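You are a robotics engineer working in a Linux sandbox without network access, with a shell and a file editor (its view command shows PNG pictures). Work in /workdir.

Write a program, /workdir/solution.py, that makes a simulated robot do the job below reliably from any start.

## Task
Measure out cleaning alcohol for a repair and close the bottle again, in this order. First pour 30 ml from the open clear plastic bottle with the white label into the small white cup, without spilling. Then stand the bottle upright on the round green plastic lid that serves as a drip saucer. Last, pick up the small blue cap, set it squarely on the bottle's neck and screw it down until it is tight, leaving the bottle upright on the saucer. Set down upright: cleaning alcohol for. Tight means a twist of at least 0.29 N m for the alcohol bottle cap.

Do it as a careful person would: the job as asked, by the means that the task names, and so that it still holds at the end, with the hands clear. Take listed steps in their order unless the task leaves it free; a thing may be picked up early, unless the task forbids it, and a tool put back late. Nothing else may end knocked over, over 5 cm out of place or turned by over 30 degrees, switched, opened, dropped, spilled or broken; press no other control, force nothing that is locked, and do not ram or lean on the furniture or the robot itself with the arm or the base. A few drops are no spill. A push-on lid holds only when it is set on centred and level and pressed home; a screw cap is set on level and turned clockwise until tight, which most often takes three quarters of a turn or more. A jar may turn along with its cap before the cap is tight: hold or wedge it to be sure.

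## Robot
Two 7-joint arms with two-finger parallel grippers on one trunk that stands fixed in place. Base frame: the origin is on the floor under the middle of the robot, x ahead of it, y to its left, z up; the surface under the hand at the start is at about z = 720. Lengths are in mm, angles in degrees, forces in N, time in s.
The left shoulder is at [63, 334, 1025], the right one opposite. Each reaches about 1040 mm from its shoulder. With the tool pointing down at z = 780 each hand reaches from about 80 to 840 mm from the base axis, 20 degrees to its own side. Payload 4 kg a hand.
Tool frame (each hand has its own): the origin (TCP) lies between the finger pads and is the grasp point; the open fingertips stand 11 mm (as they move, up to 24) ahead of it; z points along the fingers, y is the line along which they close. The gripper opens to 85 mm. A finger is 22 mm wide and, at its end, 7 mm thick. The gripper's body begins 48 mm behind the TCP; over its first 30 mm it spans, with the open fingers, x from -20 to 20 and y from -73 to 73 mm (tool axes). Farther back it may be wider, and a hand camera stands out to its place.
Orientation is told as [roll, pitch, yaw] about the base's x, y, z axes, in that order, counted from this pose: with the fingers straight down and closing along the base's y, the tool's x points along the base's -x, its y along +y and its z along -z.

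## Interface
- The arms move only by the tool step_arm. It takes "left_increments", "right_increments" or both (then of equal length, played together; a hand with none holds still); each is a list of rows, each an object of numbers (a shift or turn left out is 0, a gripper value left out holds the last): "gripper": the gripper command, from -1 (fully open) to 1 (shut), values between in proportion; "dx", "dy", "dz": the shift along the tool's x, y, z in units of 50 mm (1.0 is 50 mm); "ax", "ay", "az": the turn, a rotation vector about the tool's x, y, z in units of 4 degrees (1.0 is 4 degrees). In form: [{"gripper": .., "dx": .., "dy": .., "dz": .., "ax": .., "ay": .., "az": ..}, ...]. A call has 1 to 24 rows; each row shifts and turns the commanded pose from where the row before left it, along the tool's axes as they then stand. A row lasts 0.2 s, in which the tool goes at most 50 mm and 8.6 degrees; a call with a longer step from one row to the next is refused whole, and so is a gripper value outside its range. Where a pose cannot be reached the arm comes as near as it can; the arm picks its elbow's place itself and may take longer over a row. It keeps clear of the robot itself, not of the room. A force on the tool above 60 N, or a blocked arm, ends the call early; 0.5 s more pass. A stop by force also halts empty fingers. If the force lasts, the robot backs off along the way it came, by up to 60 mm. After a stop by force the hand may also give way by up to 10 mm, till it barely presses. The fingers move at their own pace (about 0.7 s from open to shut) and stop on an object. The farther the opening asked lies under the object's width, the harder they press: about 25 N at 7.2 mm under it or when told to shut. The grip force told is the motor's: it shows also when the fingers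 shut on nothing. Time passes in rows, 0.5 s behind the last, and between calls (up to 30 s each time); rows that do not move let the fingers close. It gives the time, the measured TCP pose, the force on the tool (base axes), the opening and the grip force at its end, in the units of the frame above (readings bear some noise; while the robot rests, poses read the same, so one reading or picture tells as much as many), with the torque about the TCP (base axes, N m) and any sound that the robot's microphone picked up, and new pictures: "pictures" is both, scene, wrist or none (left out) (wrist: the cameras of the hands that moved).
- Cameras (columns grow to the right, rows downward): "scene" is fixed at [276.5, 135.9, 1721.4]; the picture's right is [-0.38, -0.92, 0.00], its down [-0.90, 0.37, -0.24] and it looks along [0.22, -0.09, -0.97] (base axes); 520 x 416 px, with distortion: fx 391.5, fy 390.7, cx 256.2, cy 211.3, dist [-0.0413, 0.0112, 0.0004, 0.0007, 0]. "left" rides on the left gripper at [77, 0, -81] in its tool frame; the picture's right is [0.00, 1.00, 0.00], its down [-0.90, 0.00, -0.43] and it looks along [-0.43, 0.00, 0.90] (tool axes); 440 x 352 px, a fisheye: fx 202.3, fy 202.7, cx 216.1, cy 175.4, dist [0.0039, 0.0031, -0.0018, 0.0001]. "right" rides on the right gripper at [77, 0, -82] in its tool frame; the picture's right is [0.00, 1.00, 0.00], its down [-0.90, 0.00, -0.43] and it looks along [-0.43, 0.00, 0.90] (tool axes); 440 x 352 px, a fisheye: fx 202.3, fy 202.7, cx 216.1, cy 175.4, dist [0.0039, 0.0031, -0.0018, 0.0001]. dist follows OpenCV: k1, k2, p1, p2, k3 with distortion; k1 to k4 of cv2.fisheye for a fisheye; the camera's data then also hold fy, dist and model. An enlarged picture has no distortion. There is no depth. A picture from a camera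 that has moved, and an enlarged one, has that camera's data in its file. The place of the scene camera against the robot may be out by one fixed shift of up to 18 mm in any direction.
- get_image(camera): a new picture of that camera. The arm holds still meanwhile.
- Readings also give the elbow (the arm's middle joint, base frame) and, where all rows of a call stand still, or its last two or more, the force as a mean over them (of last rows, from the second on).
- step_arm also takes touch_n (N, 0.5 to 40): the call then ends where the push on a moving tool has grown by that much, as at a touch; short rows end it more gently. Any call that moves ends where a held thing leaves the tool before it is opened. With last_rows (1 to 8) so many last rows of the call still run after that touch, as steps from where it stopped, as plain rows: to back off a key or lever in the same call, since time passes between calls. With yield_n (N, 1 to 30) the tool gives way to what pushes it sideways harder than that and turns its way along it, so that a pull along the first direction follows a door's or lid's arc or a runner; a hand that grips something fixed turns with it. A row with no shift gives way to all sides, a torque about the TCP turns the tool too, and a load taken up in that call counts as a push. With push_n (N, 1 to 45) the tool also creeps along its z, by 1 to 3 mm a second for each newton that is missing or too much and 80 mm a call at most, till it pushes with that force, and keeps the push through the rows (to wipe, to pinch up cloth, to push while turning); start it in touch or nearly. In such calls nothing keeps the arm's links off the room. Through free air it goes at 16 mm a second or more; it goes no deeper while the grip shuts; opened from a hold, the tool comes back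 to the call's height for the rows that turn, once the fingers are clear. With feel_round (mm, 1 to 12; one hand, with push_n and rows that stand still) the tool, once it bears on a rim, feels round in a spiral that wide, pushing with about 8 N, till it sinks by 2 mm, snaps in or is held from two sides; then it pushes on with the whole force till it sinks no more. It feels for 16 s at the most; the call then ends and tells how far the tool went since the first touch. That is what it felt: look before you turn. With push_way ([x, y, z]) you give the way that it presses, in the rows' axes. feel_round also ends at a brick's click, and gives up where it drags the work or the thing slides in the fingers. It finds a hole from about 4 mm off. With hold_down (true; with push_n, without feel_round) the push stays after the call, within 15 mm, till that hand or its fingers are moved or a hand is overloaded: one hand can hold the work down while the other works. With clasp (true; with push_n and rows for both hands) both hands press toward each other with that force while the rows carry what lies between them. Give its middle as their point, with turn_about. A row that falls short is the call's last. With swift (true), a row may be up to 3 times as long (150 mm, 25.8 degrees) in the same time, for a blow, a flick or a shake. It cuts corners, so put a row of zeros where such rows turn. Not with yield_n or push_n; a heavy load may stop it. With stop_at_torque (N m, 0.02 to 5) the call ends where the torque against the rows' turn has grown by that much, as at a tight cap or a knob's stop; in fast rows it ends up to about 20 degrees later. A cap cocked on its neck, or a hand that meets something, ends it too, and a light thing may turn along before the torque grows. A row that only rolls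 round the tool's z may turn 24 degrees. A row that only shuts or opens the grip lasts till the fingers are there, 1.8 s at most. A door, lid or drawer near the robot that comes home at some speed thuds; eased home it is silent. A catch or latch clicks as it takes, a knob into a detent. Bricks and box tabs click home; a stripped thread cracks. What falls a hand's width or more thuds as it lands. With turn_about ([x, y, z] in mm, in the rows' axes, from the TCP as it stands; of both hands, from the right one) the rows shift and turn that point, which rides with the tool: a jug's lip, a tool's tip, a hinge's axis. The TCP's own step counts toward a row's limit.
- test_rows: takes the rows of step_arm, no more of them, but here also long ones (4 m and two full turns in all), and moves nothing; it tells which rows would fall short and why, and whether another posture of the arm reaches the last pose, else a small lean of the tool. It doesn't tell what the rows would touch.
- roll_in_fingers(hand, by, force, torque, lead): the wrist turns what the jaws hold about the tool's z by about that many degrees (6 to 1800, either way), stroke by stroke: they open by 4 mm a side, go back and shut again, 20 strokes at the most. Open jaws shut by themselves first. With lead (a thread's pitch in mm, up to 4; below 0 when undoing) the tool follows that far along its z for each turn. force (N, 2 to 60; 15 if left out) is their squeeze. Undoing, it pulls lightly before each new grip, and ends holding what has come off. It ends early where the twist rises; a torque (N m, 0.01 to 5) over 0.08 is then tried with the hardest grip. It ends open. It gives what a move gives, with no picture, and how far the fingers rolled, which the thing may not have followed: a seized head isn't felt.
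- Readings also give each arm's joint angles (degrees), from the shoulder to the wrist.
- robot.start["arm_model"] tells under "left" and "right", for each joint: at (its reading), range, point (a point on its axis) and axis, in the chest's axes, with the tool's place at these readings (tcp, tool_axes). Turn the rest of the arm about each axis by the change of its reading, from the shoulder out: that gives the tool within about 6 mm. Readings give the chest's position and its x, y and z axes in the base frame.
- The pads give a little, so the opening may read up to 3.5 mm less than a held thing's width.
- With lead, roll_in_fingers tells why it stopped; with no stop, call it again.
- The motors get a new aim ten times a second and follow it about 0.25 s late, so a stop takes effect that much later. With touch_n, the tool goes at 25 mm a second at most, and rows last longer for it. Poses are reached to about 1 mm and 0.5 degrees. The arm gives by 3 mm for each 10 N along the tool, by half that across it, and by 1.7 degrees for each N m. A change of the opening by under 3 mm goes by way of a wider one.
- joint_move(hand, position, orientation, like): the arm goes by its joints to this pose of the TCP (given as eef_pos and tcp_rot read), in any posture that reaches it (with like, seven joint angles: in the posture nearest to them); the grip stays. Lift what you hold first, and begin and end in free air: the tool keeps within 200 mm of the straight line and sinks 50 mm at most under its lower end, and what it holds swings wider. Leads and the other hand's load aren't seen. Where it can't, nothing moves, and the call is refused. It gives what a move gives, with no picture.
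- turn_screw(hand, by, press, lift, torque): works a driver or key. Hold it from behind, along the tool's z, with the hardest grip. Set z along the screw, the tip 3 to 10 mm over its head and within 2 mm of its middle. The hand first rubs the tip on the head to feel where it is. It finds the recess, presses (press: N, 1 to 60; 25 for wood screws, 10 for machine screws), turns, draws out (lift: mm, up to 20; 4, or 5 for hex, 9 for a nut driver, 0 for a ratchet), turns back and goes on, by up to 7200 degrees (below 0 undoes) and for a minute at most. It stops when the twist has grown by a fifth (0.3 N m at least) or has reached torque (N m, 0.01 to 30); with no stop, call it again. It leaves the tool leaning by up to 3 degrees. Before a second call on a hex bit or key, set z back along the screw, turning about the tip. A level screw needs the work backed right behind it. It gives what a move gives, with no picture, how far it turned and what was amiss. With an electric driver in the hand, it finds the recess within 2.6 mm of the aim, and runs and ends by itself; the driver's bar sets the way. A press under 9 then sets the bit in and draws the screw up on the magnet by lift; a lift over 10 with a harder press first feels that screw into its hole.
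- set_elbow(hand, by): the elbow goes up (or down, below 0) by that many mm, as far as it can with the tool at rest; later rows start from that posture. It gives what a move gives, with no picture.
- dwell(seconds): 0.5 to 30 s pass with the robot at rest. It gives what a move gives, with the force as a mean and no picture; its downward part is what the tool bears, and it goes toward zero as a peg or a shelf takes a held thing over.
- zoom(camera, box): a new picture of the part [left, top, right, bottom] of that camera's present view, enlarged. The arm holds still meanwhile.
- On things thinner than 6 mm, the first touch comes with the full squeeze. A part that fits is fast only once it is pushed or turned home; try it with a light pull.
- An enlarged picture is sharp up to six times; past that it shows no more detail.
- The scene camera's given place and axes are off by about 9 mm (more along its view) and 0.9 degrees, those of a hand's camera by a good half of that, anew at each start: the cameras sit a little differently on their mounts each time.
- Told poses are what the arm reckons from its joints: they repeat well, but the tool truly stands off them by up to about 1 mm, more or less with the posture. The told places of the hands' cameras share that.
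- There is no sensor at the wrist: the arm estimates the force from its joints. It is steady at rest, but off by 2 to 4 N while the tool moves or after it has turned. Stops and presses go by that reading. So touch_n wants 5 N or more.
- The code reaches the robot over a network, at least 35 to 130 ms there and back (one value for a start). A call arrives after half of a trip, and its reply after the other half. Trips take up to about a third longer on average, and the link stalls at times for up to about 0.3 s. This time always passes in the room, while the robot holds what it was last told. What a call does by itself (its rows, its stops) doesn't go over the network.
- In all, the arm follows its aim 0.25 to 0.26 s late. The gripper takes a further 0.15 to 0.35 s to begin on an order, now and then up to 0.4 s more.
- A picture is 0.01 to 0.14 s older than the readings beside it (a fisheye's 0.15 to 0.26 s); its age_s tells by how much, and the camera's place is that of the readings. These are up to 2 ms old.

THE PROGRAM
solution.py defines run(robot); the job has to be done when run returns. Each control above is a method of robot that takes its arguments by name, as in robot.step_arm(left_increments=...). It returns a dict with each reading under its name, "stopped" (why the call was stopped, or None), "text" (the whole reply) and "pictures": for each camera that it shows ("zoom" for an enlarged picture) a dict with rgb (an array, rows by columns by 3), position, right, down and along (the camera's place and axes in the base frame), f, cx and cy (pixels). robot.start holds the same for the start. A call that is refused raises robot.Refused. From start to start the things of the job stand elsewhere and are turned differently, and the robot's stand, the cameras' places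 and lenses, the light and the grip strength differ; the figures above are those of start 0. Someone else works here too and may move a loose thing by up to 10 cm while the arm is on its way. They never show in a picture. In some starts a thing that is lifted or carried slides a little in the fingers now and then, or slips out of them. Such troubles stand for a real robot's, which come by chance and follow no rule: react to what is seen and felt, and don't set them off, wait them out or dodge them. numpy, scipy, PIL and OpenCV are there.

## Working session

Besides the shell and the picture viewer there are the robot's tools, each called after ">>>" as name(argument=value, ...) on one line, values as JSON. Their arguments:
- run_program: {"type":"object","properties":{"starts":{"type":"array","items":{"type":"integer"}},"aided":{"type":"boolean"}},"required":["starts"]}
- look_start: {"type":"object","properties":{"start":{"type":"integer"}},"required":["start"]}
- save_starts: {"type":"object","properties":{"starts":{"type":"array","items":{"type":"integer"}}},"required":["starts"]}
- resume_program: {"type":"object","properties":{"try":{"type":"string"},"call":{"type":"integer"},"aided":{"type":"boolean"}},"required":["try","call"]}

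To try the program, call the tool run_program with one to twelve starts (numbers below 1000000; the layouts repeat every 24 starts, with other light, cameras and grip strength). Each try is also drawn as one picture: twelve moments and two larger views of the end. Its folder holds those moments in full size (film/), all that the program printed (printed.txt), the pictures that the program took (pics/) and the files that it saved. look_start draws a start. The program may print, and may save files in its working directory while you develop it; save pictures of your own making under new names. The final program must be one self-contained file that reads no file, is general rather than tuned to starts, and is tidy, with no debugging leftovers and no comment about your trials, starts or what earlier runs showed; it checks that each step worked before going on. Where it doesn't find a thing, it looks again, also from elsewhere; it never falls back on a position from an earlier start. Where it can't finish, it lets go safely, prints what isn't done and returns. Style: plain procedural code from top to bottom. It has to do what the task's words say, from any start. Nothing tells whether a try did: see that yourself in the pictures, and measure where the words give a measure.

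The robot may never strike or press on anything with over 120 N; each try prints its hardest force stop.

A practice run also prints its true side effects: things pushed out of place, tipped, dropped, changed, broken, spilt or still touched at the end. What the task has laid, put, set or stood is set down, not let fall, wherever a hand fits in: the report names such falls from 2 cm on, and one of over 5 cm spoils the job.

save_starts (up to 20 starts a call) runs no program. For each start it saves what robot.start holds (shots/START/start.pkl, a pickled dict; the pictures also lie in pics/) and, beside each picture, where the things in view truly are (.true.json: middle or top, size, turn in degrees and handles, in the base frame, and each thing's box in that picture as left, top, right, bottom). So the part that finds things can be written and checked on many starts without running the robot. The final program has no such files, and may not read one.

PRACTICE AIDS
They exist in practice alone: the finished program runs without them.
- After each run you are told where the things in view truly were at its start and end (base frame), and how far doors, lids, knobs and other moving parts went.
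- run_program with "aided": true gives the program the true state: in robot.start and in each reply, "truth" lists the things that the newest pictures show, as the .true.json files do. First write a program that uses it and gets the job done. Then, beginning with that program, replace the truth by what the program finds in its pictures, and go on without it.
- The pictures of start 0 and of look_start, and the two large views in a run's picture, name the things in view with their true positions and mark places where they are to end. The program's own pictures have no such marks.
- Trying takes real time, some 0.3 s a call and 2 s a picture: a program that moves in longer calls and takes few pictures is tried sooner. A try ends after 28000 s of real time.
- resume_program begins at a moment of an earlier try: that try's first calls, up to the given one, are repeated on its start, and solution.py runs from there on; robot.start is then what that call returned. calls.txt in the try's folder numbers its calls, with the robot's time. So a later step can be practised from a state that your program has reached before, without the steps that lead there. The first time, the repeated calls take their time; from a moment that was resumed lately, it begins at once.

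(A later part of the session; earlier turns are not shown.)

View /workdir/runs/029_start15/pics/000_scene.png

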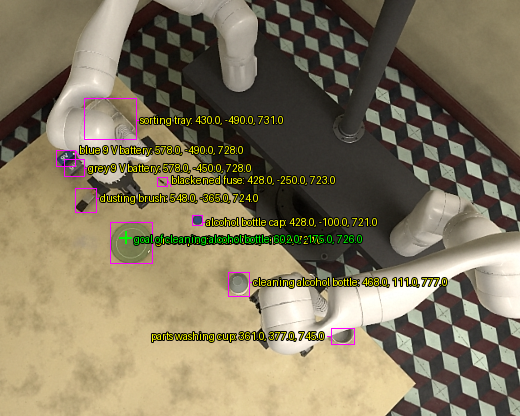

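```bash
cd /workdir; ls dev; cat dev/p0_head.py dev/p1_motion.py
```

```text
begin.py
build.sh
core.py
dbg.py
ed.py
level.py
lib0.py
mock.py
mont.py
p0_head.py
p1_motion.py
p2_vision.py
p3_find.py
p4_slide.py
p5_bottle.py
p6_cap.py
p7_main.py
resume.py
shapefit.py
show.py
sum.sh
t1.py
t2.py
t3.py
t4.py
t5.py
t6.py
traced.txt
"""Pour 30 ml of alcohol into the cup, stand the bottle on the saucer and screw its cap tight."""
from functools import partial
from heapq import heappop, heappush
from itertools import islice

import cv2
import numpy as np
from numpy.linalg import norm
from scipy.ndimage import gaussian_filter1d, map_coordinates
from scipy.optimize import least_squares
from scipy.spatial.transform import Rotation

UP = np.array([0.0, 0.0, 1.0])
FINGERS_DOWN = np.diag([-1.0, 1.0, -1.0])
TABLE = 720.0
TABLE_MIDDLE = np.array([680.0, 60.0, TABLE])
TABLE_REACH = (440, 440)
TRAVEL_HEIGHT = TABLE + 230
FULL_OPENING = 85.0
TRUNK_CORNER = np.array([205.0, 420.0, 900.0])
SIDE_LIMITS = (-640.0, 760.0)
# Balls in the tool frame (x, y, z, radius) that cover a finger, open and shut, and the rest of the
# hand from its camera's line of sight to the wrist.
OPEN_FINGER = np.array([(0, 47, 0, 13), (0, 55, -42, 19), (0, 50, -80, 19)], float)
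SHUT_FINGER = np.array([(0, 5, 15, 13), (0, 22, -28, 19), (0, 42, -72, 19)], float)
HAND_BALLS = np.array([
    (42, 0, -28, 14), (0, 0, -70, 24), (80, 0, -104, 22), (-42, 0, -106, 22), (0, 0, -135, 40),
    (58, 25, -157, 24), (58, -25, -157, 24), (0, 0, -195, 40), (0, 0, -250, 44), (0, 0, -310, 52)], float)
# The outline of an open fingertip as its camera sees it, in the tool frame.
FINGERTIP = np.array([(10.2, 49, 9.1), (10.2, 42.6, 9.1), (6.5, 42.6, 11), (-6.5, 42.6, 11),
                      (-9.7, 42.6, 9.7), (-11, 42.6, 6.5), (-11, 42.6, -22)])
BOTTLE_BALLS = np.array([(-40, 0, 14, 27), (0, 0, 3, 25), (42, 0, -8, 14)], float)
SIZES = {"bottle": (25, 115), "cup": (30, 50), "saucer": (56, 9), "cap": (13.5, 3)}
# Round things: a profile of (radius, height), and rings that show all round or on the near side only.
SHAPES = {
    "bottle": {"profile": [(24.8, 0), (24.8, 79.3), (11.8, 99.5), (11.8, 114.5)],
               "rings": [(11.8, 114.5, True), (10.8, 114.5, True), (25.1, 64, True), (25.1, 18.2, False)]},
    "cup": {"profile": [(24, 0), (30, 50)], "rings": [(30, 50, True), (28, 50, True)]},
    "saucer": {"profile": [(55.7, 0), (55.7, 8.3)], "rings": []},
    "cap": {"profile": [(13.7, 0), (13.7, 2.2), (12.9, 3)], "rings": []}}
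# A patch of each thing: its height and radius, and its blueness and greenness beside the table's.
PATCHES = {"bottle": (80, 21, (0.19, 0.105)), "cup": (50, 25, (0.16, 0.055)),
           "saucer": (5, 50, (-0.06, 0.13)), "cap": (3, 11, (0.7, 0.33))}
LEAST_SCORES = {"bottle": 0.42, "cup": 0.42, "saucer": 0.5, "cap": 0.75}
# Poses from which the left hand looks over the table (x, y, z, heading, dip); mirrored for the right.
LOOKOUTS = [(420, 150, 1020, 0, 70), (520, 230, 950, -75, 50), (700, 120, 950, -10, 55), (520, 60, 950, 55, 70)]
MOUNT_PLAY = np.array([4, 4, 8, 0.5, 0.5, 0.5])
BOTTLE_WIDTH, MOUTH_HEIGHT, MOUTH_RADIUS = 49.0, 114.5, 11.0
CUP_INSIDE, CUP_FLOOR = ((0, 50), (22, 28)), 2.0
# Ways to carry the bottle: the height of its foot, and a detour towards the shoulder and to the side.
CARRY_WAYS = [(18, 0, 0), (18, 130, 0), (18, 0, 130), (18, 0, -130), (18, 260, 0), (42, 0, 0), (90, 0, 0)]
# The lip's way in pouring: the bottle's tilt, and the lip's distance from the cup's axis and its height.
LIP_WAY = np.array([(0, 100, 133), (25, 58, 134), (45, 24, 116), (65, 2, 91), (78, 0, 75), (95, 0, 64)], float)
DOSE = 30.0
# The tilt at which the bottle begins to run, and the ml that each further degree lets out.
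FLOW_TILT, FLOW_PER_DEGREE = 80.2, 4.75
# Strokes that slide the saucer, from inside its rim or from behind: the opening, the fingertips' lead
# and lift, their first and last distance from the saucer's middle, and the dips of the hand.
PULL = {"opening": 14, "lead": 24, "lift": 1.5, "offsets": (25, 46), "dips": (55, 45, 36, 28)}
PUSH = {"opening": 85, "lead": 11, "lift": 3.0, "offsets": (55, 38), "dips": (35, 50, 29)}
CAPPING_REACH = 690.0
SAUCER_FLOOR = 3.0
CAP_WIDTH, CAP_HEIGHT, CAP_AHEAD, PINCH_OPENING = 27.0, 13.8, 34.5, 36.0
NECK_HEIGHT, CAPPED_HEIGHT = 25.0, 119.0
NECK = {"profile": [(18.3, 0), (11.8, 10), (11.8, 25)], "rings": [(11.8, 25, True), (10.6, 25, True)], "cut": 0}
CAP_SKIRT = {"profile": [(13.7, 0), (13.7, 8)], "rings": [], "cut": 8}
LIFTED_CAP = {"profile": [(13.7, 0), (13.7, 13), (12.9, 13.8)], "rings": [(13.7, 13, False)]}
UPTURNED_CAP = {"profile": [(13.7, 0.5), (13.7, 14)], "rings": [(11.9, 14, True)]}
CAPPED_BOTTLE = {"profile": [(24.8, 0), (24.8, 79.3), (11.8, 99.5), (13.7, 105), (13.7, 118.5)],
                 "rings": [(25.1, 64, True), (25.1, 18.2, False)]}
TIGHT_TWISTS = (0.42, 0.37, 0.33)
ATTEMPTS = 8
state = {}
places = {}


# ---------------------------------------------------------------- readings and moves

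def call(control, **arguments):
    """Run one control of the robot and keep its readings."""
    reply = getattr(state["robot"], control)(**arguments)
    if "left_eef_pos" in reply:
        state["now"] = reply
    return reply


def reading(hand, name):
    return state["now"][f"{hand}_{name}"]


def pose(hand):
    turn = Rotation.from_euler("xyz", reading(hand, "tcp_rot"), degrees=True)
    return np.array(reading(hand, "eef_pos"), float), turn.as_matrix() @ FINGERS_DOWN


def rotation(vector):
    """Matrix of a rotation vector in degrees."""
    return cv2.Rodrigues(np.radians(np.asarray(vector, float)))[0]


def turn_between(first, second):
    return Rotation.from_matrix(first.T @ second).as_rotvec(degrees=True)


def unit(vector):
    return vector / norm(vector, axis=-1, keepdims=True)


def flat(vector):
    return vector * [1.0, 1.0, 0.0]


def towards(heading):
    return np.array([np.cos(np.radians(heading)), np.sin(np.radians(heading)), 0.0])


def heading_of(vector):
    return np.degrees(np.arctan2(vector[1], vector[0]))


def lean_of(axis):
    return np.degrees(np.arccos(np.clip(axis[2], -1, 1)))


def aim(heading, dip):
    """Tool axes with the fingers along a heading, dipped below level, the camera on top."""
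    along = towards(heading) * np.cos(np.radians(dip)) - UP * np.sin(np.radians(dip))
    across = towards(heading - 90)
    return np.column_stack([np.cross(across, along), across, along])


def subdivide(poses, step, turn):
    """The way through some poses, in pieces of at most step mm and turn degrees."""
    way = [poses[0]]
    for (p0, axes0), (p1, axes1) in zip(poses, poses[1:]):
        spin = turn_between(axes0, axes1)
        count = int(np.ceil(max(norm(p1 - p0) / step, norm(spin) / turn, 1)))
        way += [(p0 + (p1 - p0) * i / count, axes0 @ rotation(spin * i / count))
                for i in range(1, count + 1)]
    return way


def rows_through(hand, poses, step, turn):
    way = subdivide([pose(hand), *poses], step, turn)
    rows = []
    for (p0, axes0), (p1, axes1) in zip(way, way[1:]):
        values = np.r_[axes0.T @ (p1 - p0) / 50, turn_between(axes0, axes1) / 4]
        rows.append(dict(zip(("dx", "dy", "dz", "ax", "ay", "az"), values.tolist())))
    return rows


def rows_in_reach(hand, rows):
    return "fall short" not in call("test_rows", **{f"{hand}_increments": rows})["text"]


def in_reach(hand, poses):
    return rows_in_reach(hand, rows_through(hand, poses, 2000, 180))


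def play(hand, rows, **options):
    return call("step_arm", **{f"{hand}_increments": rows}, **options)["stopped"]


def move(hand, *poses, step=30, turn=7):
    """Go through poses in straight lines; a stop on the way is an error."""
    rows = rows_through(hand, poses, step, turn)
    for first in range(0, len(rows), 24):
        if not rows_in_reach(hand, rows[first:first + 24]):
            raise RuntimeError(f"the {hand} arm cannot follow its way")
        stopped = play(hand, rows[first:first + 24])
        if stopped:
            raise RuntimeError(stopped)


def shift(hand, by, step=30):
    position, axes = pose(hand)
    move(hand, (position + by, axes), step=step)


def move_exactly(hand, position, axes, step=10):
    for _ in range(4):
        move(hand, (position, axes), step=step, turn=3)
        if norm(pose(hand)[0] - position) < 0.8:
            break


def touch_down(hand, depth):
    """Sink slowly by at most depth; tell whether something was met."""
    position, axes = pose(hand)
    rows = rows_through(hand, [(position - UP * depth, axes)], max(1.0, depth / 23), 1)
    if not rows_in_reach(hand, rows):
        raise RuntimeError(f"the {hand} arm cannot sink any further")
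    return play(hand, rows, touch_n=6) is not None


def gripper_value(opening):
    return 1 - 2 * opening / FULL_OPENING


def set_opening(hand, opening):
    play(hand, [{"gripper": gripper_value(opening)}, {}, {}])


def holds(hand, width):
    return reading(hand, "grasp_force") > 3 and abs(reading(hand, "opening") - width) < 4


# ---------------------------------------------------------------- choosing postures and ways

def shoulder(hand):
    points = np.array(state["robot"].start["arm_model"][hand]["point"])
    return np.r_[points[0, :2], points[1, 2]] + state["now"]["chest position"]


def outward(hand, place):
    return heading_of(place - shoulder(hand))


def postures(hand, position, axes):
    """The two elbow-up sets of joint angles for a tool pose, and the elbow's place."""
    model = state["robot"].start["arm_model"][hand]
    joints = np.array([*model["point"][1::2], model["tcp"]])
    upper, fore, tool = norm(np.diff(joints, axis=0), axis=1)
    wrist = position - axes[:, 2] * tool - shoulder(hand)
    bend = np.arccos(np.clip((wrist @ wrist - upper ** 2 - fore ** 2) / (2 * upper * fore), -1, 1))
    slope = lean_of(unit(wrist)) - np.degrees(np.arctan2(fore * np.sin(bend), upper + fore * np.cos(bend)))
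    heading, bend = heading_of(wrist), np.degrees(bend)
    rest = aim(heading, slope + bend - 90).T @ axes
    sense = -model["axis"][0][2]
    angles = [[-sense * heading, slope, 0, bend, sense * heading_of(-flip * rest[:, 2]),
               flip * lean_of(rest[2]), sense * heading_of(flip * rest[2] * [1, -1, 1])]
              for flip in (1, -1)]
    return np.array(angles), shoulder(hand) + aim(heading, slope - 90)[:, 2] * upper


def joint_room(hand, angles):
    """Degrees between joint angles and the nearest of their limits."""
    low, high = np.array(state["robot"].start["arm_model"][hand]["range"]).T
    return np.minimum(angles - low, high - angles).min(axis=-1)


def posts(*names):
    """Known things as upright cylinders: place, radius and the height of the top."""
    return [(places[name], SIZES[name][0], places[name][2] + SIZES[name][1])
            for name in names if name in places]


def arm_balls(hand, position, axes, elbow):
    """Centres and radii of balls that cover a hand, the bottle if it is carried, and the forearm."""
    load = [BOTTLE_BALLS] if hand == "left" and state["grip"] else []
    finger = SHUT_FINGER + (OPEN_FINGER - SHUT_FINGER) * (1 if load else reading(hand, "opening") / FULL_OPENING)
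    balls = np.vstack([*load, finger, finger * [1, -1, 1, 1], HAND_BALLS])
    centres = position + balls[:, :3] @ axes.T
    return np.vstack([centres, np.linspace(centres[-1], elbow, 5)]), np.r_[balls[:, 3], [50] * 5]


def clearance(centres, radii, obstacles):
    """Smallest gap of some balls to the obstacles, the trunk and the sides of the table."""
    gaps = [norm(np.maximum(np.abs(centres) - TRUNK_CORNER, 0), axis=1),
            centres[:, 1] - SIDE_LIMITS[0], SIDE_LIMITS[1] - centres[:, 1]]
    for place, radius, top in obstacles:
        gaps.append(np.hypot(np.maximum(norm(flat(centres - place), axis=1) - radius, 0),
                             np.maximum(centres[:, 2] - top, 0)))
    return (np.array(gaps) - radii).min()


def rate(hand, poses, obstacles):
    """How easy a way is (1 with room to spare, 0 or less if barred) and the posture to begin it in."""
    way = subdivide(poses, 60, 25)
    solved = [postures(hand, *stop) for stop in way]
    angles = np.array([both for both, _ in solved])
    first = angles[0]
    room = joint_room(hand, np.unwrap(angles, period=360, axis=0)).min(axis=0)
    gap = min(clearance(*arm_balls(hand, *stop, elbow), obstacles) for stop, (_, elbow) in zip(way, solved))
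    if np.allclose(poses[0][0], pose(hand)[0]):
        best = np.argmin(norm(first - reading(hand, "joint angles"), axis=1))
    else:
        best = np.argmax(np.minimum(room, 30) - 0.01 * np.abs(first[:, [4, 6]]).max(axis=1))
    return min((room[best] - 5) / 25, (gap - 3) / 30, 1), first[best]


def ranked(hand, options, obstacles):
    """Yield the options (cost, poses, ...) that are not barred, the best first; retries vary the order."""
    dice, waiting = np.random.default_rng(state["retry"]), []
    for cost, count, option in sorted((option[0] + dice.uniform(0, state["retry"] / 10), count, option)
                                      for count, option in enumerate(options)):
        while waiting and waiting[0][0] <= cost - 1:
            yield heappop(waiting)[2]
        ease = rate(hand, option[1], obstacles)[0]
        if ease > 0:
            heappush(waiting, (cost - ease, count, option))
    yield from (entry[2] for entry in sorted(waiting))


def best_of(hand, options, obstacles):
    return next(ranked(hand, options, obstacles), None)


def handiest(options, obstacles, purpose):
    """The hand that has the cheapest of some options free."""
    offers = {hand: best_of(hand, options(hand), obstacles) for hand in ("right", "left")}
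    if not any(offers.values()):
        raise RuntimeError(f"there is no free way to {purpose}")
    return min((hand for hand in offers if offers[hand]), key=lambda hand: offers[hand][0])


def aloft(position, axes):
    """The pose at travel height from which a hand comes down to the given one."""
    slant = max(lean_of(axes[:, 2]) - 155, 0)
    return flat(position) + UP * max(position[2], TRAVEL_HEIGHT), axes @ rotation([0, slant, 0])


def rise(hand):
    """Go up to travel height, drawing the hand in where the arm is too short for that."""
    position, axes = pose(hand)
    if position[2] < TRAVEL_HEIGHT - 15:
        goals = [aloft(position - towards(outward(hand, position)) * back, axes) for back in (0, 60, 120)]
        move(hand, next((goal for goal in goals if in_reach(hand, [goal])), goals[0]))


def swing(hand, poses):
    """Rise, then go by the joints to the first pose of a way, in a posture that suits all of it."""
    rise(hand)
    for stops in ([poses], [[rest_pose(hand)], poses]):
        try:
            for way in stops:
                position, axes = way[0]
                angles = Rotation.from_matrix(axes @ FINGERS_DOWN).as_euler("xyz", degrees=True)
                reply = call("joint_move", hand=hand, position=position.tolist(),
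                             orientation=angles.tolist(), like=rate(hand, way, [])[1].tolist())
                if reply["stopped"]:
                    raise RuntimeError(reply["stopped"])
            return
        except state["robot"].Refused:
            continue
    move(hand, poses[0])


def rest_pose(hand):
    return flat(shoulder(hand)) * [1, 1.3, 0] + [400, 0, 1020], aim(0, 65)


def park(hand):
    if norm(pose(hand)[0] - rest_pose(hand)[0]) > 20:
        swing(hand, [rest_pose(hand)])
```

```bash
cd /workdir; cat dev/p2_vision.py dev/p3_find.py
```

```text
# ---------------------------------------------------------------- pictures and outlines

def project(picture, points):
    """Pixels of points in the base frame."""
    offset = points - picture["position"]
    x, y, z = (offset @ picture[axis] for axis in ("right", "down", "along"))
    off_axis = np.hypot(x, y) + 1e-9
    if picture.get("model") == "fisheye":
        radius, terms = np.arctan2(off_axis, z), picture["dist"]
    else:
        radius, terms = off_axis / np.maximum(z, 1), picture.get("dist", [])[:2]
    scale = radius * (1 + sum(k * radius ** (2 * i + 2) for i, k in enumerate(terms))) / off_axis
    return np.stack([picture["f"] * x * scale + picture["cx"],
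                     picture.get("fy", picture["f"]) * y * scale + picture["cy"]], axis=-1)


def inside(picture, pixels, margin=3):
    return ((pixels > margin) & (pixels < np.array(picture["rgb"].shape[1::-1]) - 1 - margin)).all(axis=-1)


def sample(image, pixels):
    """Interpolated values of an image with several channels."""
    where = pixels.reshape(-1, 2).T[::-1]
    values = [map_coordinates(image[..., i], where, order=1, mode="nearest") for i in range(image.shape[2])]
    return np.stack(values, axis=-1).reshape(*pixels.shape[:-1], image.shape[2])


def tones(picture, blur=1.0):
    """Brightness, blueness and greenness on a log scale, so that shadows leave the last two alone."""
    smooth = cv2.GaussianBlur(picture["rgb"].astype(np.float32), (0, 0), blur)
    red, green, blue = np.moveaxis(np.log(smooth + 10), 2, 0)
    return np.dstack([(red + green + blue) / 6, blue - (red + green) / 2, green - red])


def ring(radius, height, angles):
    return np.column_stack([radius * np.cos(angles), radius * np.sin(angles), np.full(len(angles), height)])


def outline(shape, eye):
    """Points and directions of the edges that a thing shows to an eye in its own frame."""
    if "edges" in shape:
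        return shape["edges"]
    corners = np.array(shape["profile"], float)
    sides = np.diff(corners, axis=0)
    normals = np.array([(0, -1), *(sides[:, ::-1] * [1, -1]), (0, 1)])
    away, bearing = np.hypot(*eye[:2]), np.arctan2(eye[1], eye[0])
    angles = np.linspace(-np.pi, np.pi, 60, endpoint=False)
    arcs, points, directions = [], [], []
    for (radius, height), below, above in zip(corners, normals, normals[1:]):
        to_eye = np.column_stack([away * np.cos(angles) - radius, np.full(60, eye[2] - height)])
        if below[0] * above[1] > below[1] * above[0]:
            arcs.append((radius, height, angles[(to_eye @ below) * (to_eye @ above) < 0]))
    arcs = [arc for arc in arcs if (*arc[:2], True) not in shape["rings"] and arc[1] != shape.get("cut")]
    arcs += [(radius, height, angles[whole | (away * np.cos(angles) > radius)])
             for radius, height, whole in shape["rings"]]
    for radius, height, seen in arcs:
        points.append(ring(radius, height, seen + bearing))
        directions.append(ring(1, 0, seen + bearing + np.pi / 2))
    for corner, side in zip(corners, sides):
        grazing = (corner[0] + side[0] / side[1] * (eye[2] - corner[1])) / (away + 1e-9)
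        count = int(norm(side) / np.clip(corners[-1].prod() / 180, 0.8, 4))
        if abs(grazing) < 1 and count:
            for spoke in ring(1, 0, bearing + np.arccos(grazing) * np.array([1, -1])):
                plane = np.array([spoke, UP])
                points.append((corner + np.outer(np.arange(0.5, count) / count, side)) @ plane)
                directions.append(np.tile(unit(side) @ plane, (count, 1)))
    return np.vstack(points), np.vstack(directions)


def across_edges(picture, points, directions):
    """Pixels of edge points and the edges' normals in the picture."""
    pixels = project(picture, points)
    along = unit(project(picture, points + 0.1 * directions) - pixels)
    return pixels, along[..., ::-1] * [1, -1]


def edge_field(picture, blur):
    """For each pixel, how clearly there is an edge, as a vector of twice its normal's angle."""
    down, right = np.gradient(tones(picture, blur) * (blur + 1), axis=(0, 1))
    total = (right ** 2 + down ** 2).sum(axis=2) + 0.03 ** 2
    return np.dstack([(right ** 2 - down ** 2).sum(axis=2) / total, 2 * (right * down).sum(axis=2) / total])


def agreement(picture, field, points, directions):
    """How well the picture's edges run along an outline, 1 at best."""
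    pixels, normals = across_edges(picture, points, directions)
    doubled = np.stack([normals[..., 0] ** 2 - normals[..., 1] ** 2, 2 * normals.prod(axis=-1)], axis=-1)
    return ((sample(field, pixels) * doubled).sum(axis=-1) * inside(picture, pixels)).mean(axis=-1)


def nearest_edges(image, pixels, normals, reach):
    """The clearest edge near each pixel, along its normal, and a weight for it."""
    steps = np.arange(-reach - 0.25, reach + 0.3, 0.25)
    lines = pixels[:, None] + steps[:, None] * normals[:, None]
    along = (normals[:, ::-1] * [1, -1])[:, None]
    values = np.mean([sample(image, lines + aside * along) for aside in (-2, 0, 2)], axis=0)
    slope = norm(values[:, 2:] - values[:, :-2], axis=2) * 2
    peak = (slope >= np.roll(slope, 1, 1)) & (slope >= np.roll(slope, -1, 1))
    peak[:, [0, -1]] = False
    strength = peak * slope / (slope + 0.02) * np.exp(-(steps[1:-1] / reach) ** 2)
    return pixels + steps[1:-1][strength.argmax(axis=1), None] * normals, strength.max(axis=1)


def fit(picture, shape, place, axes=np.eye(3), rise=0.2, lean=0.01):
    """Snap an outline to the picture's edges, with so much play in height (mm) and lean (degrees)."""
    image = tones(picture)
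    play_room = np.array([20, 20, rise, lean, lean])
    change = np.zeros(5)

    def stand(values):
        return place + values[:3], rotation([*values[3:], 0]) @ axes

    def misfit(values):
        foot, frame = stand(values)
        gaps = ((project(picture, foot + points @ frame.T) - edges) * normals).sum(axis=1)
        return np.r_[np.arcsinh(gaps * 2) / np.hypot(1, gaps / 2) ** 0.5 * weights, 3 * values / play_room]

    for reach in (6, 4, 3, 2):
        foot, frame = stand(change)
        points, directions = outline(shape, (picture["position"] - foot) @ frame)
        pixels, normals = across_edges(picture, foot + points @ frame.T, directions @ frame.T)
        edges, weights = nearest_edges(image, pixels, normals, reach)
        weights *= inside(picture, pixels)
        change = least_squares(misfit, change).x
    foot, frame = stand(change)
    points = points @ frame.T
    score = agreement(picture, edge_field(picture, 1.0), foot + points, directions @ frame.T)
    return {"place": foot, "axes": frame, "score": score, "picture": picture,
            "edges": (points, edges, normals, weights)}


def best_match(picture, field, shape, guesses, axes=np.eye(3)):
    """Score and place of the guess at which an outline agrees best with the picture."""
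    points, directions = outline(shape, (picture["position"] - guesses.mean(axis=0)) @ axes)
    every = len(points) // 60 + 1
    scores = agreement(picture, field, guesses[:, None] + points[::every] @ axes.T, directions[::every] @ axes.T)
    return scores.max(), guesses[scores.argmax()], axes


def grid(middle, reach, step):
    """Points around a middle, as far out along x, y and z as given."""
    lines = [np.arange(-round(extent / step), round(extent / step) + 1) * step for extent in reach]
    return middle + np.stack(np.meshgrid(*lines, indexing="ij"), axis=-1).reshape(-1, 3)


def locate(picture, shape, guess, reach, rise, lean=0.01):
    """Find an upright thing within reach (x, y, z) of a guess, with a further play of rise in height."""
    blur = max(2.5, 0.7 * picture["f"] / norm(guess - picture["position"]))
    guess = best_match(picture, edge_field(picture, blur), shape, grid(guess, reach, 1.5))[1]
    farther = np.linspace(-2 * rise, 2 * rise, 9)[:, None, None] * unit(guess - picture["position"])
    guesses = (grid(guess, (3, 3, 0), 0.6) + farther).reshape(-1, 3)
    guess = best_match(picture, edge_field(picture, blur / 2), shape, guesses)[1]
    fits = [fit(picture, shape, guess + UP * higher, rise=2 * rise, lean=lean) for higher in (-1.4, 0, 1.4)]
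    return max(fits, key=lambda found: found["score"])


def locate_in_fingers(picture, shape, foot, frame, tool):
    """Find a held thing that may have slid over the pads and swung about the line between them."""
    top = shape["profile"][-1][1]
    for blur, reach, step, swings in ((3.0, (24, 0, 21), 1.5, range(-15, 16, 3)),
                                      (1.5, (1.5, 1, 1.5), 0.5, range(-2, 3))):
        field = edge_field(picture, blur)
        tops = foot + frame[:, 2] * top + grid(np.zeros(3), reach, step) @ tool.T
        frames = [rotation(tool[:, 1] * angle) @ frame for angle in swings]
        _, foot, frame = max((best_match(picture, field, shape, tops - axes[:, 2] * top, axes) for axes in frames),
                             key=lambda match: match[0])
    return fit(picture, shape, foot, frame, rise=20, lean=5)


# ---------------------------------------------------------------- finding the things

def camera_axes(picture):
    return np.column_stack([picture[axis] for axis in ("right", "down", "along")])


def posed(picture, position, axes):
    return dict(picture, position=position, right=axes[:, 0], down=axes[:, 1], along=axes[:, 2])


def trued(picture, mount):
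    """A picture with its camera's told pose put right by a shift and a turn in the camera's axes."""
    position, axes = picture.setdefault("told", (picture["position"], camera_axes(picture)))
    return posed(picture, position + axes @ mount[:3], axes @ rotation(mount[3:]))


def wide_view(camera):
    picture = trued(call("get_image", camera=camera)["pictures"][camera], state["mounts"][camera])
    state["views"][camera] = picture, None if camera == "scene" else pose(camera)
    return picture


def present_view(camera):
    """The camera as it now stands, without taking a picture."""
    picture, then = state["views"][camera]
    if then is None:
        return picture
    position, axes = pose(camera)
    turn = axes @ then[1].T
    return posed(picture, position + turn @ (picture["position"] - then[0]), turn @ camera_axes(picture))


def close_up(camera, foot, radius, height, margin=10, axes=np.eye(3)):
    """An enlarged picture of a cylinder, or None where its middle is out of view."""
    view = present_view(camera)
    centre = foot + axes[:, 2] * height / 2
    if not inside(view, project(view, centre), 12) or unit(centre - view["position"]) @ view["along"] < 0.55:
        return None
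    rims = np.vstack([ring(radius + margin, level, np.linspace(0, 2 * np.pi, 16))
                      for level in (-margin / 2, height + margin / 2)])
    rays = (foot + rims @ axes.T - view["position"]) @ camera_axes(view)
    slopes = rays / rays[:, 2:]
    middle = (slopes.max(axis=0) + slopes.min(axis=0)) / 2
    half = np.maximum(np.ptp(slopes, axis=0) / 2, 36 / view["f"] * (middle @ middle))
    corners = middle + half * [(-1, -1, 0), (-1, 1, 0), (1, -1, 0), (1, 1, 0)]
    pixels = project(view, view["position"] + 100 * corners @ camera_axes(view).T)
    box = np.clip(np.sort(pixels, axis=0)[1:3], 0, view["rgb"].shape[1::-1])
    reply = call("zoom", camera=camera, box=box.round().astype(int).ravel().tolist())
    return trued(reply["pictures"]["zoom"], state["mounts"][camera])


def tint_match(picture, name):
    """For each pixel, how much its tint is that of a thing, and that of what it may stand on."""
    image = tones(picture)
    pixels = project(picture, grid(TABLE_MIDDLE, (*TABLE_REACH, 0), 10))
    table = sample(image, pixels[inside(picture, pixels)])
    image -= np.median(table[table[:, 0] > np.percentile(table[:, 0], 90) - 0.3], axis=0)
    tints = np.array([PATCHES[name][2], (0, 0), (0, 0) if name == "saucer" else PATCHES["saucer"][2]])
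    gaps = (image[:, :, None, 1:] - tints) / (0.35 * np.abs(tints) + [0.06, 0.025])
    match = np.exp(-(gaps ** 2).sum(axis=3) / 2) * (image[..., :1] > (-1.1 if name == "cap" else -0.75))
    return np.dstack([match[..., 0], match[..., 1:].max(axis=2)])


def candidates(picture, name, middle, reach):
    """Places around a middle where a patch of a thing's size and tint stands out, the best first."""
    height, radius, _ = PATCHES[name]
    spots = grid(middle, (*(np.array(reach) + 2 * radius), 0), 4)
    pixels = project(picture, spots + UP * height)
    charts = sample(tint_match(picture, name), pixels).T * inside(picture, pixels, 0)
    thing, table = charts.reshape(2, len(np.unique(spots[:, 0])), -1)
    away = np.hypot(*np.mgrid[-25:26, -25:26]) * 4
    core, around = (mask / mask.sum() for mask in (away < radius, np.abs(away - SIZES[name][0] - 16) < 8))
    chart = cv2.filter2D(thing, -1, core - around) * cv2.filter2D(table, -1, around)
    peaks = (chart == cv2.dilate(chart, np.ones((21, 21)))) & (chart > 0.08)
    order = np.argsort(-chart[peaks])
    return [spot for spot in spots[peaks.ravel()][order] if (np.abs(spot - middle)[:2] <= reach).all()]


def wears_cap(bottle):
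    """Whether a bottle that was found is much bluer at its mouth than at its shoulder."""
    spots = bottle["place"] + np.array([ring(9, height, np.arange(0, 6.3, 0.3)) for height in (113, 80)])
    mouth, shoulder = sample(tones(bottle["picture"]), project(bottle["picture"], spots))[..., 1]
    return np.percentile(mouth, 25) - np.median(shoulder) > 0.27


def examine(camera, name, guess, reach):
    """Enlarge a guessed place; if the thing's outline fits there, note where and how it stands."""
    picture = close_up(camera, guess, SIZES[name][0] + reach / 2, SIZES[name][1])
    if not picture:
        return None
    fitted = partial(locate, picture, guess=guess, reach=(reach, reach, 0), rise=state["doubts"][camera])
    found, form = fitted(SHAPES[name]), {}
    if name == "bottle":
        form = {"capped": wears_cap(found)}
        found = fitted(CAPPED_BOTTLE) if form["capped"] else found
    if name == "cap":
        upturned = fitted(UPTURNED_CAP)
        lead = np.subtract(*(one["score"] - abs(one["place"][2] - guess[2]) / 70 for one in (upturned, found)))
        form = {"upturned": lead > 0} if abs(lead) > 0.04 else {}
        found = upturned if lead > 0.04 else found
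    if found["score"] < LEAST_SCORES[name]:
        return None
    raised = name != "saucer" and "saucer" in places and norm(flat(found["place"] - places["saucer"])) < 45
    places[name] = flat(found["place"]) + UP * (TABLE + SAUCER_FLOOR * raised)
    state.update(form)
    return found


def search(camera, name, middle, reach, picture=None):
    """Examine the likeliest places of a thing, other than where another one is known to stand."""
    others = [place for other, place in places.items() if {other, name} == {"bottle", "cup"}]
    spots = [spot for spot in candidates(picture or wide_view(camera), name, middle, reach)
             if all(norm(spot - place) > 40 for place in others)]
    for spot in spots[:3]:
        found = examine(camera, name, spot, 21)
        if found:
            return found
    return None


def sight(camera, name):
    """See a thing where it last stood, or else near by."""
    return (examine(camera, name, places[name], 6 + 2 * state["doubts"][camera])
            or search(camera, name, places[name], (140, 140)))


def see_fingertips(hand, picture):
    position, axes = pose(hand)
    corners = np.array([FINGERTIP, FINGERTIP * [1, -1, 1]]) @ axes.T
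    points = np.linspace(corners[:, :-1], corners[:, 1:], 7)
    edges = points[1:-1].reshape(-1, 3), unit(points[2:] - points[:-2]).reshape(-1, 3)
    return dict(locate(picture, {"edges": edges}, position, (24, 24, 24), 2), known=position)


def sighting_error(found, place, mount):
    """How far a sighting misses a place with the camera so mounted, in units of its uncertainty."""
    points, told = found["edges"][0], found["picture"]
    camera, middle = trued(told, mount), points.mean(axis=0)
    ray = camera_axes(camera) @ camera_axes(told).T @ (found["place"] + middle - told["position"])
    gap = camera["position"] + ray - middle - place
    depth_weight = 0.7 * np.ptp(points, axis=0).max() / norm(ray)
    return (gap - (1 - depth_weight) * unit(ray) * (gap @ unit(ray))) * 500 / norm(ray)


def true_up(hand, tips, sightings):
    """Work out how a hand's camera sits on its mount, from the fingertips and the things' sightings."""
    if sum(map(len, sightings.values())) < 5 or tips["score"] < 0.6:
        raise RuntimeError(f"the {hand} camera shows too little")

    def misfit(values):
        errors = [sighting_error(found, [*spot, TABLE], values[:6])
                  for series, spot in zip(sightings.values(), values[6:].reshape(-1, 2)) for found in series]
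        return np.concatenate([values[:6] / MOUNT_PLAY, sighting_error(tips, tips["known"], values[:6]), *errors])

    offset = (tips["known"] - tips["place"]) @ camera_axes(tips["picture"])
    values = np.concatenate([state["mounts"][hand] + [*offset, 0, 0, 0], *(places[name][:2] for name in sightings)])
    for loss in ("soft_l1", "cauchy"):
        values = least_squares(misfit, values, loss=loss, f_scale=3).x
    state["mounts"][hand], state["doubts"][hand] = values[:6], 1.5
    for name, spot in zip(sightings, values[6:].reshape(-1, 2)):
        if norm(spot - places[name][:2]) < 25:
            places[name] = np.array([*spot, TABLE])


def lookouts(hand):
    side = np.sign(shoulder(hand)[1])
    return [(np.array([x, y * side, z]), aim(heading * side, dip)) for x, y, z, heading, dip in LOOKOUTS]


def look_out(hand, lookout):
    swing(hand, [lookout])
    call("dwell", seconds=0.5)


def survey(hand):
    """Look over the table from several sides, find the things and true up the camera on them."""
    sightings, pictures, tips = {name: [] for name in SHAPES}, [], []
    for lookout in lookouts(hand):
        look_out(hand, lookout)
        pictures.append(wide_view(hand))
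        tips.append(see_fingertips(hand, pictures[-1]))
        for name in SHAPES:
            found = (name in places and examine(hand, name, places[name], 30)
                     or search(hand, name, TABLE_MIDDLE, TABLE_REACH, pictures[-1]))
            sightings[name] += [found] if found else []
    park(hand)
    true_up(hand, max(tips, key=lambda found: found["score"]),
            {name: series for name, series in sightings.items() if len(series) > 1})
    return [trued(picture, state["mounts"][hand]) for picture in pictures]


def unseen(camera, names):
    """Those of some things that a camera shows neither at their places nor elsewhere on the table."""
    return [name for name in names if not (name == "cap" and state["capped"]
                                           or name in places and examine(camera, name, places[name], 15)
                                           or search(camera, name, TABLE_MIDDLE, TABLE_REACH))]


def find_again(*names):
    """Search the whole table from the lookouts of both hands, and last with the scene camera."""
    for hand in ("left", "right"):
        for lookout in lookouts(hand):
            if names:
                look_out(hand, lookout)
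                names = unseen(hand, names)
        park(hand)
    for name in unseen("scene", names):
        raise RuntimeError(f"the {name} is nowhere to be seen")


def chart_room(pictures):
    """Chart how far each spot of the table is from its edge and from things that are not of the job."""
    spots = grid(TABLE_MIDDLE, (*TABLE_REACH, 0), 4)
    votes, weights = np.full((2, len(spots)), 1e-20)
    for picture in pictures:
        shade = np.uint8(tones(picture, 0.6)[..., 0] * 90)
        specks = cv2.dilate(cv2.absdiff(shade, cv2.medianBlur(shade, 9)), np.ones((3, 3)))
        table = cv2.blur(tint_match(picture, "saucer")[..., 1], (15, 15))
        pixels = project(picture, spots)
        speck, on_table = sample(np.dstack([specks, table]), pixels).T
        weight = inside(picture, pixels) * (on_table > 0.5) / norm(spots - picture["position"], axis=1) ** 4
        votes, weights = votes + weight * (speck > 4.5), weights + weight
    for place, radius, top in posts(*places):
        gap = norm(spots - place, axis=1) - radius
        votes[(gap < 25) | (gap < 40 + (top - TABLE) / 2) & (weights > 1e-19)] = 0
    free = np.uint8(votes < 0.6 * weights).reshape(len(np.unique(spots[:, 0])), -1)
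    state["room"] = 4 * cv2.distanceTransform(free, cv2.DIST_L2, 5).T[..., None]


def room_at(spots, *names):
    """The free radius around spots of the table, with the named things in the way too."""
    room = sample(state["room"], ((spots - TABLE_MIDDLE)[..., :2] + TABLE_REACH) / 4)[..., 0]
    for place, radius, _ in posts(*names):
        room = np.minimum(room, norm(flat(spots - place), axis=-1) - radius)
    return room


def settle(hand, name):
    """Look at a thing until it is twice seen at the same place, or twice not seen."""
    last = sight(hand, name)
    for _ in range(8):
        call("dwell", seconds=0.5)
        found = sight(hand, name)
        if not (found or last) or found and last and norm(flat(found["place"] - last["place"])) < 1.2:
            return found
        last = found
    return None


def come_near(hand, name, options, obstacles, looks):
    """Follow the best way to a thing through its first stops, looking at each; return the rest of it."""
    for _ in range(5):
        planned = places[name]
        best = best_of(hand, options(hand), obstacles())
        if not best:
            raise RuntimeError(f"the {hand} arm has no free way to the {name}")
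        way = best[1]
        swing(hand, way)
        for count, (position, axes) in enumerate(way[1:looks + 1], 1):
            move(hand, (position + places[name] - planned, axes), step=20)
            found = settle(hand, name)
            if not found or norm(places[name] - planned) > 10:
                move(hand, *way[:count][::-1])
                break
        else:
            return [(position + places[name] - planned, axes) for position, axes in way[looks:]]
        if not found:
            break
    raise RuntimeError(f"the {name} could not be seen from near by")
```

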